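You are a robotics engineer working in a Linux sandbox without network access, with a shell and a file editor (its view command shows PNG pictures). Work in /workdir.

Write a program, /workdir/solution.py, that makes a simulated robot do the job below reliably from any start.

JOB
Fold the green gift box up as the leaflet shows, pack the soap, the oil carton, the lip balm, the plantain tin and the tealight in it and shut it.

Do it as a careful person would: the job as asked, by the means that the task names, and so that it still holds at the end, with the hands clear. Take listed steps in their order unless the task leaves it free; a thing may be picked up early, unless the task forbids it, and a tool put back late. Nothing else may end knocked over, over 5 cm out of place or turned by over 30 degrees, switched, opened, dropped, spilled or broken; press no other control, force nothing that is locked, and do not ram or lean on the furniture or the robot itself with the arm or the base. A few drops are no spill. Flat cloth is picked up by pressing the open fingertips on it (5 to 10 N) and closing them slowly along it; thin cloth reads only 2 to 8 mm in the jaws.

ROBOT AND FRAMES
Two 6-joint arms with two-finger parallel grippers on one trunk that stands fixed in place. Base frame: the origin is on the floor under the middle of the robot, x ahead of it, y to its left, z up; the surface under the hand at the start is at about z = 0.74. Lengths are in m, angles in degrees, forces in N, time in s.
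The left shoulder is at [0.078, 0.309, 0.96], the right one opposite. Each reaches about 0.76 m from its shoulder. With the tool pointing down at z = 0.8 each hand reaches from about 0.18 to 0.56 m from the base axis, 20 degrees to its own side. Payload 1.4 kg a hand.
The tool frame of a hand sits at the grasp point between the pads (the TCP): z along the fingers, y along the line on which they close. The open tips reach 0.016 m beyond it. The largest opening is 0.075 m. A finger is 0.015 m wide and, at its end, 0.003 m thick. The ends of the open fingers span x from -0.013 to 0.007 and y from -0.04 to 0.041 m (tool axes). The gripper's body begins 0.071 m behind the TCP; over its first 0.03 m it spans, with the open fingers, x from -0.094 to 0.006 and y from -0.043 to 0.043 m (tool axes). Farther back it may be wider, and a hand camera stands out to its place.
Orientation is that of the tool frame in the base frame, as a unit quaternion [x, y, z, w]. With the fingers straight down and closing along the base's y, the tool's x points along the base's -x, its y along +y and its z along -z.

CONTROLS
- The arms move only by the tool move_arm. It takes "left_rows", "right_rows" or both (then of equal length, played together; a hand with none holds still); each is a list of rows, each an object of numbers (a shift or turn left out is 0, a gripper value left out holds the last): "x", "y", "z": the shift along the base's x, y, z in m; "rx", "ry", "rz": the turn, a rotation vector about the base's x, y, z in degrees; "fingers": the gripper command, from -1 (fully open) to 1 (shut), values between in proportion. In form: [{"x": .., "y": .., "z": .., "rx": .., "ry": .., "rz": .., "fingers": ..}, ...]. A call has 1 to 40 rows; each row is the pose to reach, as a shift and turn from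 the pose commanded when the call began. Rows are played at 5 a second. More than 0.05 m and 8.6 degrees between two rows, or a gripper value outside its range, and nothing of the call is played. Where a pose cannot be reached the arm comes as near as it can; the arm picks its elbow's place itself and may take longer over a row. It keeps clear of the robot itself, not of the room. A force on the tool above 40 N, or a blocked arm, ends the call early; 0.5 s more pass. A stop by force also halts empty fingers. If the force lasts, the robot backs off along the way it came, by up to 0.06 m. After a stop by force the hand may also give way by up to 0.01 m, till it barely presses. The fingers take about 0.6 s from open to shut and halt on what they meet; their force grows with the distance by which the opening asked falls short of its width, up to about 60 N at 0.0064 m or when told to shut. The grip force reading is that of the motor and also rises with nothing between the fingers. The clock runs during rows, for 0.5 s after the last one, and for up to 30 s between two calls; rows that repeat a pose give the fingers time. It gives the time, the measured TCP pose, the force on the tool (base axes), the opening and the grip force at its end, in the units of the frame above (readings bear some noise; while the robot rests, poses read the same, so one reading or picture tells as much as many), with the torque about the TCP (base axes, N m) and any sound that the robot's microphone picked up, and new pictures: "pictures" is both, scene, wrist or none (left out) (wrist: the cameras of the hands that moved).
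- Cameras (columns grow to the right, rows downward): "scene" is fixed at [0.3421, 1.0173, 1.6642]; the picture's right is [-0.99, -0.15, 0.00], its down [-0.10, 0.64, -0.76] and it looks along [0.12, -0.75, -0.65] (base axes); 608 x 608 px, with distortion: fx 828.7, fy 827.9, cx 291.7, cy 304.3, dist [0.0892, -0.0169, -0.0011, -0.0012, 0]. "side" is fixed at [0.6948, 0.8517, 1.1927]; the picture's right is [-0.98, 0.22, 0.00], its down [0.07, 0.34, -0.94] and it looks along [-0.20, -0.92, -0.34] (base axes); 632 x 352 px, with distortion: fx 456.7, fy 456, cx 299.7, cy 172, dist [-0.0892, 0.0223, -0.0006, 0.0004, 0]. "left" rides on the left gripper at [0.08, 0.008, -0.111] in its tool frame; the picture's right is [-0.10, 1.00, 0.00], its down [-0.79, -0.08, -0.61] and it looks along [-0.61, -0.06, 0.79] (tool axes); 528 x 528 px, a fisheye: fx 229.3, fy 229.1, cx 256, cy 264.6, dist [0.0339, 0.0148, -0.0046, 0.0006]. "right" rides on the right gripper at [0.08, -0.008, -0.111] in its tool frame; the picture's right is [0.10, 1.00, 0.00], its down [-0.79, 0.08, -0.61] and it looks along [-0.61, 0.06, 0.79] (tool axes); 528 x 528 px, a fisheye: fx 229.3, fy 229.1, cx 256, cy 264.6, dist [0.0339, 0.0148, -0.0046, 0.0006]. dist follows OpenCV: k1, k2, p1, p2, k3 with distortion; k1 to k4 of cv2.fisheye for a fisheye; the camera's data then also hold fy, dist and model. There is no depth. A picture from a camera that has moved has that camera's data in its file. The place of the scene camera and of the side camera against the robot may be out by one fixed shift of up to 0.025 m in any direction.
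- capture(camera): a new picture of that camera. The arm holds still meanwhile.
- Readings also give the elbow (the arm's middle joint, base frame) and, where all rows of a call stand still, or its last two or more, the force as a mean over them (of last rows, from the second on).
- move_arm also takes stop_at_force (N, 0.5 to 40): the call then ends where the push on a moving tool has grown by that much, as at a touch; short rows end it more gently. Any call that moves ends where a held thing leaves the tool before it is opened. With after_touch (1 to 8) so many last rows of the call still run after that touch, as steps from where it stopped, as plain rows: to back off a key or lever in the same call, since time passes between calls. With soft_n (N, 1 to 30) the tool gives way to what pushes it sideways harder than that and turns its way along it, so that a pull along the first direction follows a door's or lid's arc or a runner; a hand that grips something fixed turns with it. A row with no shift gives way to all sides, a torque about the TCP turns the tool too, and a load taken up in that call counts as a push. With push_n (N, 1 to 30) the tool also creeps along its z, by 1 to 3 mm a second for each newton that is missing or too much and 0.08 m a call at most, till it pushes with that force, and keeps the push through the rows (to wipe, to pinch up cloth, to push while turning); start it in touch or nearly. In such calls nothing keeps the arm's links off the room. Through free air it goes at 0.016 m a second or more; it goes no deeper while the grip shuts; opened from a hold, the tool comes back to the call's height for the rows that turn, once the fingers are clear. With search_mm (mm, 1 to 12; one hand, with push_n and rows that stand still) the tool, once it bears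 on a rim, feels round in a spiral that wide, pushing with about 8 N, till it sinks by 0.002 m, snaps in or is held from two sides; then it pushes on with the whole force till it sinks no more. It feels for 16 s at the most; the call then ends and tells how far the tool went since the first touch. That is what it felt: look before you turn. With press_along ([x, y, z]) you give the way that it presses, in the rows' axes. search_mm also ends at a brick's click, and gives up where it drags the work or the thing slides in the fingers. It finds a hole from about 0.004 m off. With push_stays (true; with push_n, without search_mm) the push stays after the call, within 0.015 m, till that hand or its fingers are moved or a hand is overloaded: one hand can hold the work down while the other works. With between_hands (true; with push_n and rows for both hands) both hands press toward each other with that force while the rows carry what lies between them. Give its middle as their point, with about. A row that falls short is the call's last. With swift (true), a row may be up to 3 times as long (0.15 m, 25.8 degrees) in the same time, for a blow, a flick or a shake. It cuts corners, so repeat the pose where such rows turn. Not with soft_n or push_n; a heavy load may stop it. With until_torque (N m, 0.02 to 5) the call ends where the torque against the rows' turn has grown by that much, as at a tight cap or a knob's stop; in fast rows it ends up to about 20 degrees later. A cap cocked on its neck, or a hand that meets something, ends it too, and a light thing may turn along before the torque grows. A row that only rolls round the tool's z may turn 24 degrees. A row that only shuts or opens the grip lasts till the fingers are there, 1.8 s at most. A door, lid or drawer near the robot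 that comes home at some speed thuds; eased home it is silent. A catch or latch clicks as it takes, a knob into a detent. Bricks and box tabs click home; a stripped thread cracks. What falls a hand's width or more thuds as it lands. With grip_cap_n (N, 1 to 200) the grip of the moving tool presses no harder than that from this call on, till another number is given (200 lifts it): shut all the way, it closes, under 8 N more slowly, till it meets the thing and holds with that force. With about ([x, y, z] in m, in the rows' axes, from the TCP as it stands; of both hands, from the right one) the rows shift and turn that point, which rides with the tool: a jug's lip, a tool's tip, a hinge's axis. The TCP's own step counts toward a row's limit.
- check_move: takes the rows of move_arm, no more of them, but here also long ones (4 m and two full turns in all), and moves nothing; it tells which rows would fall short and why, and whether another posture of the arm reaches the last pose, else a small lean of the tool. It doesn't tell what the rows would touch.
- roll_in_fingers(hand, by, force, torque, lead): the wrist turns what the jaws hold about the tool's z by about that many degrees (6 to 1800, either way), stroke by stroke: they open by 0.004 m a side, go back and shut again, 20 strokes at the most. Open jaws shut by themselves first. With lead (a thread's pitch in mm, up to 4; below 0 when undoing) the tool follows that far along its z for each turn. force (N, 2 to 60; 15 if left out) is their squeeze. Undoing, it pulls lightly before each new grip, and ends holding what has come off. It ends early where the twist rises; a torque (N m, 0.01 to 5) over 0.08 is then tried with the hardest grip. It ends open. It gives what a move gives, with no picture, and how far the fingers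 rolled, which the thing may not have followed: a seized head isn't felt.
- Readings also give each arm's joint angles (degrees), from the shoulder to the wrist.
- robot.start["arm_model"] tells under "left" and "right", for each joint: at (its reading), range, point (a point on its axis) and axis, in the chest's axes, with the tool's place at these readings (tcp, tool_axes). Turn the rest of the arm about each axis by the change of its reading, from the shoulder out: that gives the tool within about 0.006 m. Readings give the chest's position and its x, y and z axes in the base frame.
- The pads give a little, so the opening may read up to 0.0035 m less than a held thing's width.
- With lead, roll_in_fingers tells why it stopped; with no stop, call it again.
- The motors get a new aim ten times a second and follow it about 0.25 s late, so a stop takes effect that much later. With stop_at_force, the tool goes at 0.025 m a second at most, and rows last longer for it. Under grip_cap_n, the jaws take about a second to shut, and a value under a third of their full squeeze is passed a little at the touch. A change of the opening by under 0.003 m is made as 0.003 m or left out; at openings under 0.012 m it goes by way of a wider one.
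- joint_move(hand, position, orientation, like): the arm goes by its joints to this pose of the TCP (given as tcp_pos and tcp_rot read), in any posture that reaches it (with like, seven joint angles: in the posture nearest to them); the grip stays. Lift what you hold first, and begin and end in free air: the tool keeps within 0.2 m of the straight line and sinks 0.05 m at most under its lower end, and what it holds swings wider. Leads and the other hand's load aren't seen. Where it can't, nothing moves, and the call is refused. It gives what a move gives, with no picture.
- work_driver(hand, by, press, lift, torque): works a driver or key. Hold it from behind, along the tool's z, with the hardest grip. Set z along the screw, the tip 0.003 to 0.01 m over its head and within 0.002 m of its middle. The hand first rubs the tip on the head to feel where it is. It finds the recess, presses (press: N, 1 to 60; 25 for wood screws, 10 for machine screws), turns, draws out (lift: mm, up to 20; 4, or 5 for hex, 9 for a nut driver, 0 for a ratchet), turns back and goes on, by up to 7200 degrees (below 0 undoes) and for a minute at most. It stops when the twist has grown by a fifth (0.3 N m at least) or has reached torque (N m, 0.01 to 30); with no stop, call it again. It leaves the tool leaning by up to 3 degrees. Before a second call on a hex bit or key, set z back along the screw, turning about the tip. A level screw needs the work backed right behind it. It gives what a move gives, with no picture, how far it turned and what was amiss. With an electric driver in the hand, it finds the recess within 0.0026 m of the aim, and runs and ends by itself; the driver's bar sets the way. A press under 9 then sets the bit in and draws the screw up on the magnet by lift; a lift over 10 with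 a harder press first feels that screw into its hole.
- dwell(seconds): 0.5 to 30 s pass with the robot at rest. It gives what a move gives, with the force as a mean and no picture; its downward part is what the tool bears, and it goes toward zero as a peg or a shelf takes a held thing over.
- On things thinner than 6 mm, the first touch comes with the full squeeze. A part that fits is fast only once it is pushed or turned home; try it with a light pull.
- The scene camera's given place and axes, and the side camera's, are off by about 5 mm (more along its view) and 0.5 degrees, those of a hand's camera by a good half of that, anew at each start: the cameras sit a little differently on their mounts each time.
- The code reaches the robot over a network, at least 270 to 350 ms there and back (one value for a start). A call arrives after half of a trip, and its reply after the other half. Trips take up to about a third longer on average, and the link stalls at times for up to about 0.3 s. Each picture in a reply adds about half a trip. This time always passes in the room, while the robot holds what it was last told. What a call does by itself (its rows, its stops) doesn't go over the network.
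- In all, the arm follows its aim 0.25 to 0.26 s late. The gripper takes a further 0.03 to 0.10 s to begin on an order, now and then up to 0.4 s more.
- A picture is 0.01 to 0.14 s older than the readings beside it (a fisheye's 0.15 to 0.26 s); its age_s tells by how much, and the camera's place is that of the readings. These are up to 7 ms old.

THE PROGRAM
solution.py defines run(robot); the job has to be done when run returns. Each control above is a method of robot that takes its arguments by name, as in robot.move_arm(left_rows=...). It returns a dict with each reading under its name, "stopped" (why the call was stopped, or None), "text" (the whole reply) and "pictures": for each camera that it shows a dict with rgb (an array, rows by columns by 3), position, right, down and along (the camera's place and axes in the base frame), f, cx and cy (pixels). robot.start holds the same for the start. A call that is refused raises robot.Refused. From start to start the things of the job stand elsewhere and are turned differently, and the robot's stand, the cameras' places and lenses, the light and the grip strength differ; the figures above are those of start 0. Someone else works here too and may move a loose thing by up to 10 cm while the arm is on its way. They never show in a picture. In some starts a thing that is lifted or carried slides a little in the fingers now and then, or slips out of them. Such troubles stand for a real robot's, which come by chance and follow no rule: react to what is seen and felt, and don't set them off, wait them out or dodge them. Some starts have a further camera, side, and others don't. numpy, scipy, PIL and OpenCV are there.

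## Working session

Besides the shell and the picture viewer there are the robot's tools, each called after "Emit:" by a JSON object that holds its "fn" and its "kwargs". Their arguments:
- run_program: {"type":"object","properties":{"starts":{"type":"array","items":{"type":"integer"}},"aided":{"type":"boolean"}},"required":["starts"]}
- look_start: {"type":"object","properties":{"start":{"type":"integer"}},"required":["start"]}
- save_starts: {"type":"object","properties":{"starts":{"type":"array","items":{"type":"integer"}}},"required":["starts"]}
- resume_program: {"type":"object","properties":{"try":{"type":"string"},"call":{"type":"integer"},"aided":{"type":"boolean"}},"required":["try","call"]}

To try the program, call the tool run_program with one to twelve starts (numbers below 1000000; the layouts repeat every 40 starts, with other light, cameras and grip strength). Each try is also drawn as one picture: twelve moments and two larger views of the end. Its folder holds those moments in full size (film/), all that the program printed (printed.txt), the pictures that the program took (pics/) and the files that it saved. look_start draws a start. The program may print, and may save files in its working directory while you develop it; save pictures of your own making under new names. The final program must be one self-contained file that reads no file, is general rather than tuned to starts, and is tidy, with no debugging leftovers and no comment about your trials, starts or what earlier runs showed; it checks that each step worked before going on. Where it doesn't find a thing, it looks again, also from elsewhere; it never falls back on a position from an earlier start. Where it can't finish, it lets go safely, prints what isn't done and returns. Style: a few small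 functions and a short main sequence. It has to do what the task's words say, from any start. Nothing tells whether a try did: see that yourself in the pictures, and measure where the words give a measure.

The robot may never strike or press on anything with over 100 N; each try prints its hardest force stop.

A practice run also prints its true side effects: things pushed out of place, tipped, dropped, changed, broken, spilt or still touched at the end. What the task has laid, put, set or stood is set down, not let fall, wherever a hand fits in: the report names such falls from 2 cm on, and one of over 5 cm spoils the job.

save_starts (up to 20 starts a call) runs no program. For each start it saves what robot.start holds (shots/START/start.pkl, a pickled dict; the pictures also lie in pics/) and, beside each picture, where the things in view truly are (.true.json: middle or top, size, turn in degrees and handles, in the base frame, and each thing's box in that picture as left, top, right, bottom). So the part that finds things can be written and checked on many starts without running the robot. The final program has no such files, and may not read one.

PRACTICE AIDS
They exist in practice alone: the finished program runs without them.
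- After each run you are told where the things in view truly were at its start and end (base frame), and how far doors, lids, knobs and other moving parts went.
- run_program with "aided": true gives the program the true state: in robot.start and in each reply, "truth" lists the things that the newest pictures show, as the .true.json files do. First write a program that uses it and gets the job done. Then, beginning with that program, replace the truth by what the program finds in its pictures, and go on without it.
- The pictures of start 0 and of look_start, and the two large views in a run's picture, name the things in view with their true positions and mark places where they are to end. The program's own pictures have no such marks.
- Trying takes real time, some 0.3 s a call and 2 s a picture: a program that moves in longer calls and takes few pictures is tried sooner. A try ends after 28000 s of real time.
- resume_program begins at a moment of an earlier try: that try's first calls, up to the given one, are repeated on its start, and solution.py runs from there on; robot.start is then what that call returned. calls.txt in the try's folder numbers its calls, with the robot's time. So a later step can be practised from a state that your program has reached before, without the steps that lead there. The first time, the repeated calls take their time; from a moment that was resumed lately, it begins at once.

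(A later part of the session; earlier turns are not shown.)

```bash
cd /workdir; cat work.py; cat kin.py; cat box.py
```

```text
from plan import *
import os
START=int(os.getcwd().split('start')[-1]) if 'start' in os.getcwd() else 0
def tips(b,h):
    w=b.r[h+'_width']; return [b.tip(h,(-0.002,g*w/2,TIP)) for g in (1,-1)]
def tell(b,h,tag):
    A,C=tips(b,h); say(b.n,'t%d'%b.r['time'],tag,h[0],A,C if b.r[h+'_width']>.004 else '','F',np.round(b.r[h+'_ft_force']),b.box['centre'][:2],b.box['yaw'],b.box['tilt'],' '.join('%s=%d'%(k,round(v)) for k,v in b.ang.items() if abs(v)>0.7))
def see(b,h): b.look(h,b.r['pictures'][h])
def home(h):
    g=1 if h=='left' else -1
    return pose([0.28,g*0.45,0.96],Rz(g*30)@D)
def lowest(T,w): return (np.r_[hand_points(w),[[0,w/2,TIP],[0,-w/2,TIP]]]@T[2,:3]+T[2,3]).min()-TABLE
def raised(T,w,safe): return pose([0,0,max(0,safe-lowest(T,w))])@T
def route(h,A,Z,w,safe):
    """poses from A to Z by the joints, lifted over the box"""
    qa,qz=(ik(h,raised(T,w,safe))[0] for T in (A,Z)); n=int(abs(qa-qz).max()/5)+2
    return [raised(fk(h,qa+t*(qz-qa)),w,safe) for t in np.linspace(0,1,n)]+[Z]
def travel(b,h,way,safe=0.07,**kw):
    w=max(way[1],b.w[h]); P=route(h,b.goal[h],way[0],w,safe); o=OTHER[h]
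    S=balls(o,ik(o,b.goal[o])[0],b.w[o]); g=min(apart(balls(h,ik(h,T)[0],w),S) for T in P)
    if g<8: say('travel gap',h,round(g))
    b.run(h,Way(P[0],b.w[h]),*[Way(T,way[1]) for T in P[1:]],step=0.045,turn=8,**kw)
def park(b,h,safe=.07): travel(b,h,Way(home(h),0.075),safe,hold=0)
def hold(b,h,spot,N=15,safe=.07,w=0):
    s,R=spot; p=(b.B@[*s,CARD,1])[:3]; A=lambda z,N=0:tip_way(p+[0,0,z],R,w,N)
    travel(b,h,A(safe),safe,hold=2,pic='wrist'); see(b,h)
    b.run(h,A(.03),A(.02),A(.012),A(.007),A(.003),A(0),A(0,2),A(0,5),A(0,9),A(0,N),hold=0); tell(b,h,'hold')
def release(b,h,safe=.07):
    T,w=b.goal[h],b.w[h]
    b.run(h,*[Way(pose([0,0,z])@T,w) for z in (0,.005,.012,.025,safe)],hold=0)
def flip(b,h,label,head,L,top=160,H=8,safe=.07,dbg=False):
    mid,cs,beta=label; B=b.B.copy(); A=pusher(B,mid,head,cs,beta); W=.06
    travel(b,h,A(L+.01,.035,W),safe,hold=2,pic='wrist'); see(b,h); A=pusher(b.B.copy(),mid,head,cs,beta)
    b.run(h,A(L+.008,.008,W),step=.008,hold=0); b.settle(h,2)
    b.run(h,A(L+.008,.004,W),A(L+.008,0,W),A(L+.008,0,W,3),A(L+.008,0,W,6),*[A(x,0,W,6) for x in (L+.005,L+.002)],A(L,0,W,6,1),A(L,0,W,6,H/2),A(L,0,W,6,H),A(L,0,W,3,H),hold=1); tell(b,h,'edge')
    def arc(th):
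        under=np.interp(th,[35,90],[0,.017]); f=np.interp(th,[25,50],[1,0])
        if th<=90: return A(L*cosd(th)+.0014*sind(th),L*sind(th)-under,W,-1.5*f*min(1,th/6),H*f)
        r=L-.017; return A(r*cosd(th)+.0014*sind(th),r*sind(th)+.0014*(1-cosd(th)),np.interp(th,[90,120],[W,.035]))
    ths=[0,2,4,6,9,12,16,20,25,30,35,40,45,52,60,70,80,90,*np.linspace(100,top,7)]
    for part in ([ths[:6],ths[6:10],ths[10:14],ths[14:]] if dbg else [ths]):
        b.run(h,*map(arc,part),hold=1); tell(b,h,'arc%d'%part[-1])
    b.run(h,*map(arc,np.linspace(top,90,6)),A(.012,L-.012,.04),A(.015,L+.02,.04),hold=2,pic='wrist'); tell(b,h,'up')
def fold(b,mid,head,L,span,spots,top=160,**kw):
    r=pair(b.B,fold_works(b.B,mid,head,L,span),spots); _,h,label,spot,m=r; say('plan',h,label,spot[0],m)
    o=OTHER[h]; park(b,h); hold(b,o,spot,22); flip(b,h,label,head,L,top,**kw); park(b,h); release(b,o); park(b,o)
def anchor(B,mid,head,cs,beta):
    """ways with the inner fingertip d inside the crease, the tool leaning inward about it by phi"""
    out=Rz(head)@[1,0,0]
    def A(d,phi,w,N=0,z=CARD,shut=False):
        R=frame(head,cs,beta,phi); tip=R.T@(Rz(head)@Ry(-phi)@[-w/2-.0012,0,0])+[-0.002,0,TIP]
        T,_,F=tip_way((B@[*(np.array([*mid,z])-out*(d+.0012)),1])[:3],B[:3,:3]@R,w,N,tip)
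        return T,0 if shut else w,F
    return A
CREASES={'side-':((-.1015,0),180,.0476,.04),'side+':((.1015,0),0,.0476,.04),'wing-':((-.097,-.19),180,.04,.008),'wing+':((.097,-.19),0,.04,.008),
 'flap':((0,-.2386),-90,.0374,.06),'inner':((0,.1224),90,.0471,.02)}
def best_stroke(B,name,lean=45):
    mid,head,L,span=CREASES[name]; best=(-999,)
    for h,cs,beta,o in itertools.product(HANDS,(1,-1),range(-40,41,10),(-span,0,span)):
        if beta*cs>-25:
            m=np.array(mid)+(Rz(head)@[0,o,0])[:2]; A=anchor(B,m,head,cs,beta)
            r=sweep(h,[A(.012,-4,.07),A(.012,-4,.07,z=.05),A(.012,lean,.06),A(.03,lean,.02)])[0]; s=min(r,35)-abs(beta)*.15-abs(o)*60
            if s>best[0]: best=(s,h,m,cs,beta,r)
    return best
def standing(B,ang,skip=()):
    """points on the edges of the panels that are off the table, as small balls"""
    P=place(stack(B,ang),EI,EP); ok=(P[:,2]>TABLE+.008)&~np.isin(EI,[NAMES.index(n) for n in skip])
    return np.r_[np.c_[P[ok][::2],np.full(ok.sum(),.002)[::2]],[[9,9,9,0]]]
def best_stroke(B,ang,name,lean=45):
    mid,head,L,span=CREASES[name]; best=(-999,); O=standing(B,ang,[name,'fear'+name[-1],'bear'+name[-1]] if 'side' in name else [name])
    for h,cs,beta,o in itertools.product(HANDS,(1,-1),range(-40,41,10),(-span,-span/2,0,span/2,span) if span>.03 else (-span,0,span)):
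        if beta*cs>-25:
            m=np.array(mid)+(Rz(head)@[0,o,0])[:2]; A=anchor(B,m,head,cs,beta)
            r,S=sweep(h,[A(.012,-4,.07),A(.012,-4,.07,z=.05),A(.012,lean,.06),A(.04,35,.02)])
            if r>0: r=min(r,apart(S,O)+15)
            s=min(r,35)-abs(beta)*.15-abs(o)*60
            if s>best[0]: best=(s,h,m,cs,beta,r)
    return best
def gap_at(d,L,phi,top):
    """opening at which the outer fingertip has folded the panel to top, or the panel's edge is near the inner finger"""
    while -L*cosd(top)>d+(L*sind(top)-.0014)*np.tan(np.radians(phi))-.001: top-=1
    return (d*sind(top)+.0014)/sind(top-phi),top
def crease(b,name,rest=85,top=160,cap=8,d0=.018,N=14,lean=45):
    _,head,L,_=CREASES[name]; _,h,mid,cs,beta,r=best_stroke(b.B,b.ang,name,lean); say('plan',name,h,mid,cs,beta,round(r))
    if r<3: return
    if b.goal[OTHER[h]][2,3]<.93: park(b,OTHER[h])
    travel(b,h,anchor(b.B,mid,head,cs,beta)(.015,0,.07,z=.04),hold=2,pic='wrist')
    for k in range(6):
        see(b,h); th=b.ang[name]; tell(b,h,' rest')
        if th>=rest: return
        A=anchor(b.B.copy(),mid,head,cs,beta); run=L*cosd(th); d=min(.068-run,L+.002,d0 if th<10 else 1); w=min(d+run+(.007 if th<35 else .012),.075); p0=-4 if th<10 else 0
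        b.run(h,A(d,p0,w,z=max(.03,L*sind(th)+.015)),A(d,p0,w,z=.011),step=.012,hold=0,grip_cap_n=200); b.settle(h,1)
        down=[A(d,p0,w,z=.007),A(d,p0,w),*[A(d,p0,w,n) for n in (2,4,7,10,N)]]
        if th<35:
            b.run(h,*down,A(d,p0,w-.0031,N),A(d,p0,w-.0062,N),hold=0); b.w[h]=0
            b.run(h,A(d,p0,d+run,N,shut=True),hold=1,grip_cap_n=cap); tell(b,h,' shut w%.1f g%.1f'%(b.r[h+'_width']*1e3,b.r[h+'_gripper_force']))
            b.run(h,*[A(d,p,d+run,N,shut=True) for p in np.linspace(p0,lean,8)[1:]],turn=8,hold=1); phi=lean; b.w[h]=b.r[h+'_width']
        else:
            phi=35; w1=(d+.002)/cosd(phi); w2,t=gap_at(d,L,phi,top)
            b.run(h,*down,*[A(d,phi*s,w+(w1-w)*s,N) for s in np.linspace(0,1,8)[1:]],*[A(d,phi,x,N) for x in np.linspace(w1,w2,8)[1:]],hold=2)
        tell(b,h,' lean w%.1f g%.1f'%(b.r[h+'_width']*1e3,b.r[h+'_gripper_force']))
        b.run(h,A(d,phi,.075,N),A(d,phi*.5,.075,N*.7),A(d,10,.075,0),A(d,5,.075,z=.012),A(d,0,.075,z=L+.02),turn=8,hold=2,pic='wrist',grip_cap_n=200)
import numpy as np
from scipy.spatial.transform import Rotation as Rot
SH={'left':np.array([0.06,0.3,0.96]),'right':np.array([0.06,-0.3,0.96])}
D=np.diag([-1.,1,-1])
LO=np.array([-148,-88,2,-88,2,-118.]); HI=np.array([173,118,175,88,178,118.])
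def Rx(a): a=np.radians(a); c,s=np.cos(a),np.sin(a); return np.array([[1,0,0],[0,c,-s],[0,s,c]])
def Ry(a): a=np.radians(a); c,s=np.cos(a),np.sin(a); return np.array([[c,0,s],[0,1,0],[-s,0,c]])
def Rz(a): a=np.radians(a); c,s=np.cos(a),np.sin(a); return np.array([[c,-s,0],[s,c,0],[0,0,1]])
def pose(p,R=np.eye(3)):
    T=np.eye(4); T[:3,:3]=R; T[:3,3]=p; return T
def frames(h,q):
    g=1 if h=='right' else -1
    R1=Rz(g*q[0]); p2=SH[h]+R1@[0.02,0,0]
    R2=R1@Ry(q[1]); p3=p2+R2@[0,0,0.264]
    R3=R2@Ry(q[2]-90); p4=p3+R3@[0.245,0,0.06]
    R4=R3@Ry(q[3]-90); w=p4+R4@[0,0,-0.074]
    R5=R4@Rx(-g*(q[4]-90)); R6=R5@Rz(-g*q[5])@D
    return [pose(SH[h],R1),pose(p2,R2),pose(p3,R3),pose(p4,R4),pose(w,R5),pose(w+R6@[0.044,0,0.1663],R6)]
def fk(h,q): return frames(h,q)[-1]
def ik(h,T):
    """joint angles and the margin (deg) to the nearest limit; negative if unreachable"""
    g=1 if h=='right' else -1
    R=T[:3,:3]; w=T[:3,3]-R@[0.044,0,0.1663]-SH[h]
    a=np.degrees(np.arctan2(w[1],w[0])); M=Rz(-a)@R@D
    b=np.degrees(np.arcsin(np.clip(-M[1,2],-1,1))); p=np.degrees(np.arctan2(M[0,2],M[2,2])); c=np.degrees(np.arctan2(M[1,0],M[1,1]))
    r=np.hypot(w[0],w[1])-0.02+0.074*np.sin(np.radians(p)); z=w[2]+0.074*np.cos(np.radians(p))
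    L1,L2=0.264,np.hypot(0.245,0.06); d=np.hypot(r,z)
    ce=(d*d-L1*L1-L2*L2)/(2*L1*L2); e=np.arccos(np.clip(ce,-1,1))
    q2=np.degrees(np.arctan2(r,z)-np.arctan2(L2*np.sin(e),L1+L2*np.cos(e))); q3=np.degrees(e+np.arctan2(0.06,0.245))
    q=np.array([g*a,q2,q3,p+180-q2-q3,90-g*b,-g*c])
    m=min((q-LO).min(),(HI-q).min(),(L1+L2-d)*1000)
    return q,m
def q6(q7): return np.delete(np.array(q7,float),2)
if __name__=='__main__':
    import pickle
    np.set_printoptions(precision=4,suppress=True)
    for h,q,p,r in [('left',[-0.8,43.4,0,95.6,45.2,11.2,-4.5],[0.4177,0.1422,0.9],[0.002,0.773,-0.635,0.001]),('right',[41.8,51.9,0,66.2,19.4,120.2,29.3],[0.5491,0.0507,0.8661],[-0.004,0.905,0.006,0.426])]:
        print(fk(h,q6(q))[:3,3],p,ik(h,pose(p,Rot.from_quat(r).as_matrix())),q)
def jac(h,q,tip=(0,0,0)):
    F=frames(h,q); g=1 if h=='right' else -1; p=(F[-1]@[*tip,1])[:3]
    ax=[g*F[0][:3,2],F[1][:3,1],F[2][:3,1],F[3][:3,1],-g*F[4][:3,0],-g*F[4][:3,2]]; at=[F[0],F[1],F[2],F[3],F[4],F[4]]
    return np.array([np.r_[np.cross(a,p-T[:3,3]),a] for a,T in zip(ax,at)]).T
import numpy as np, cv2
from scipy.ndimage import map_coordinates
from kin import *
from cam import camT, proj, proj_c
CARD=0.0028; TABLE=0.74
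def _both(half): return half+[(-u,v) for u,v in half[::-1]]
# name: parent, point on crease, crease axis, outline (mm in the flat blank)
PANELS={'floor':(None,(0,0),(1,0),_both([(101.5,66.5),(101.5,-66.5)])),
 'front':('floor',(0,66.5),(1,0),_both([(100.3,115.5),(100.3,66.5)])),
 'top':('front',(0,115.5),(1,0),_both([(97.5,122.4),(97.5,115.5)])),
 'inner':('top',(0,122.4),(1,0),_both([(37,169.5),(38,172.5),(71,172.5),(72,169.5),(94.6,169.5),(97.5,122.4)])),
 'back':('floor',(0,-66.5),(-1,0),_both([(100.3,-66.5),(100.3,-115.7)])),
 'lid':('back',(0,-115.7),(-1,0),_both([(97,-115.7),(97,-238.6)])),
 'flap':('lid',(0,-238.6),(-1,0),_both([(90.5,-238.6),(79.8,-276)]))}
for g,n in ((1,'+'),(-1,'-')):
    m=lambda pts:[(g*u,v) for u,v in pts][::g]
    PANELS['side'+n]=('floor',(g*101.5,0),(0,-g),m([(101.5,63.2),(149.1,63.2),(149.1,-63.2),(101.5,-63.2)]))
    PANELS['fear'+n]=('side'+n,(0,63.2),(1,0),m([(103,123.3),(137.7,123.3),(147.3,103),(147.4,63.2),(103,63.2)]))
    PANELS['bear'+n]=('side'+n,(0,-63.2),(-1,0),m([(103,-63.2),(147.4,-63.2),(147.3,-97),(138,-117.1),(103,-117.1)]))
    PANELS['wing'+n]=('lid',(g*97,0),(0,-g),m([(97,-119.8),(110.6,-125.8),(120.8,-136.4),(130.4,-151.7),(136.9,-167),(136.9,-213),(97,-229)]))
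NAMES=list(PANELS)
TRUE={'front wall':'front','wall top':'top','inner wall':'inner','back wall':'back','lid':'lid','lid flap':'flap'}
for s,n in (('left','+'),('right','-')): TRUE.update({s+' side':'side'+n,s+' front ear':'fear'+n,s+' back ear':'bear'+n,s+' lid wing':'wing'+n})
def panel_poses(ang):
    out={'floor':np.eye(4)}
    for n,(par,p,a,_) in PANELS.items():
        if par:
            t=ang.get(n,0.); R=Rx(t*a[0]) if a[0] else Ry(t*a[1]); c=np.array([p[0]/1e3,p[1]/1e3,CARD/2])
            out[n]=out[par]@pose(c-R@c,R)
    return out
def _samples(step=4.):
    P,N,I=[],[],[]
    for k,(_,_,_,poly) in enumerate(PANELS.values()):
        poly=np.array(poly,float)
        for a,b in zip(poly,np.roll(poly,-1,0)):
            l=np.linalg.norm(b-a); m=int(l/step) if l>8 else 0
            for s in (np.arange(m)+.5)/max(m,1): P.append([*(a+s*(b-a))/1e3,0]); N.append([(a-b)[1]/l,(b-a)[0]/l,0]); I.append(k)
    return np.array(P),np.array(N),np.array(I)
EP,EN,EI=_samples()
def place(Ts,I,P): return np.einsum('nij,nj->ni',Ts[I,:3,:3],P)+Ts[I,:3,3]
def stack(C,ang):
    pp=panel_poses(ang); return C@np.array([pp[n] for n in NAMES])
def hidden(Ts,X,skip=None):
    """points X (camera frame) that some panel hides; panels in Ts are given in the camera frame"""
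    out=np.zeros(len(X),bool)
    for k,n in enumerate(NAMES):
        Ti=np.linalg.inv(Ts[k]); o=Ti[:3,3]; d=X@Ti[:3,:3].T
        t=(CARD/2-o[2])/np.where(abs(d[:,2])<1e-9,1e-9,d[:,2]); q=(o[:2]+t[:,None]*d[:,:2])*1e3
        poly=cv2.convexHull(np.float32(PANELS[n][3]),clockwise=False)[:,0]; e=np.roll(poly,-1,0)-poly
        ins=((e[:,0]*(q[:,None,1]-poly[:,1])-e[:,1]*(q[:,None,0]-poly[:,0]))>=0).all(1)&(t>0)&(t<1)
        out|=ins if skip is None else ins&(skip!=k)
    return out
def rim(c,Ts,outline=True):
    """model edge points on the silhouette: panel coords, panel index, pixel, outward normal"""
    X=place(Ts,EI,EP); up=Ts[EI,:3,2]; Nw=np.einsum('nij,nj->ni',Ts[EI,:3,:3],EN)
    top=((X*Nw).sum(1)*(X*up).sum(1))<0
    P=EP+top[:,None]*[0,0,CARD]; X=place(Ts,EI,P); uv=proj_c(c,X)
    tn=proj_c(c,X+np.cross(up,Nw)*1e-4)-uv; n=np.c_[tn[:,1],-tn[:,0]]; n/=np.linalg.norm(n,axis=1)[:,None]+1e-12
    side=np.cross(np.cross(up,Nw),X); side/=np.linalg.norm(side,axis=1)[:,None]
    side*=np.sign((side*(Nw+np.where(top,1,-1)[:,None]*up)).sum(1))[:,None]
    n*=np.sign(((proj_c(c,X+side*1e-4)-uv)*n).sum(1))[:,None]
    h,w=c['rgb'].shape[:2]; r=np.linalg.norm(X,axis=1)
    ok=(uv>5).all(1)&(uv[:,0]<w-5)&(uv[:,1]<h-5)&(X[:,2]>0.42*r)
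    off=side*(3.5*r/c['f'])[:,None]
    ok&=~hidden(Ts,(X+off)*9)&~hidden(Ts,(X+off*.4)*9) if outline else ~hidden(Ts,X*.985,EI)
    return P[ok],EI[ok],uv[ok],n[ok]
def prep(c):
    if 'green' not in c:
        f=cv2.GaussianBlur(c['rgb'].astype(np.float32),(0,0),0.7)
        c['green']=(f[...,1]-f[...,0])/(f[...,1]+f[...,0]+20); c['value']=f.max(-1)
    return c
def edges(c,uv,n,R):
    s=np.arange(-R-2.5,R+2.6,.5); Q=uv[:,None]+s[None,:,None]*n[:,None]
    G,V=(map_coordinates(c[k],[Q[...,1],Q[...,0]],order=1) for k in ('green','value'))
    cr=(G[:,4:-6]>0.02)&(G[:,5:-5]<=0.02)&(G[:,10:]<-0.05)&(G[:,:-10]>0.08)&(V[:,10:]>45)
    k=np.argmin(np.where(cr,abs(s[4:-6]),999),1); i=np.arange(len(k)); ok=cr[i,k]; k=k+4
    return ok,uv+(s[k]+.5*(G[i,k]-0.02)/(G[i,k]-G[i,k+1]+1e-9))[:,None]*n
def fit(views,x0,cov,radii=(20,12,7,4,3,2)):
    """views: (picture, function from the parameters to the panels' poses in its camera frame)"""
    x=x0.copy(); W=np.linalg.inv(cov); sd=np.sqrt(np.diag(cov))
    for R in radii:
        obs=[]
        for c,f in views:
            P,I,uv,n=rim(prep(c),f(x)); ok,E=edges(c,uv,n,R); obs.append((c,f,P[ok],I[ok],E[ok],n[ok],len(ok)))
        res=lambda x:np.concatenate([((proj_c(c,place(f(x),I,P))-E)*n).sum(1) for c,f,P,I,E,n,_ in obs])
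        r=res(x); J=np.array([(res(x+np.eye(len(x))[k]*sd[k]*1e-3)-r)/(sd[k]*1e-3) for k in range(len(x))]).T
        dx=np.zeros(len(x)); sc=max(R/4,.5)
        for _ in range(5):
            w=1/(1+((r+J@dx)/sc)**2)/(3*sc)**2; H=J.T@(J*w[:,None])+W
            dx=-np.linalg.solve(H,J.T@(w*r)+W@(x-x0))
        x=x+dx
    r=res(x)
    return x,np.linalg.inv(H),int((abs(r)<1).sum()),sum(o[-1] for o in obs)
def draw(c,Ts,scale=1):
    im=cv2.resize(c['rgb'][:,:,::-1],None,fx=scale,fy=scale,interpolation=cv2.INTER_CUBIC)
    for o,col in ((False,(255,0,255)),(True,(0,0,255))):
        for p in rim(c,Ts,o)[2]: cv2.circle(im,tuple(np.round(((p+.5)*scale-.5)*8).astype(int).tolist()),6,col,-1,cv2.LINE_AA,3)
    return im
```

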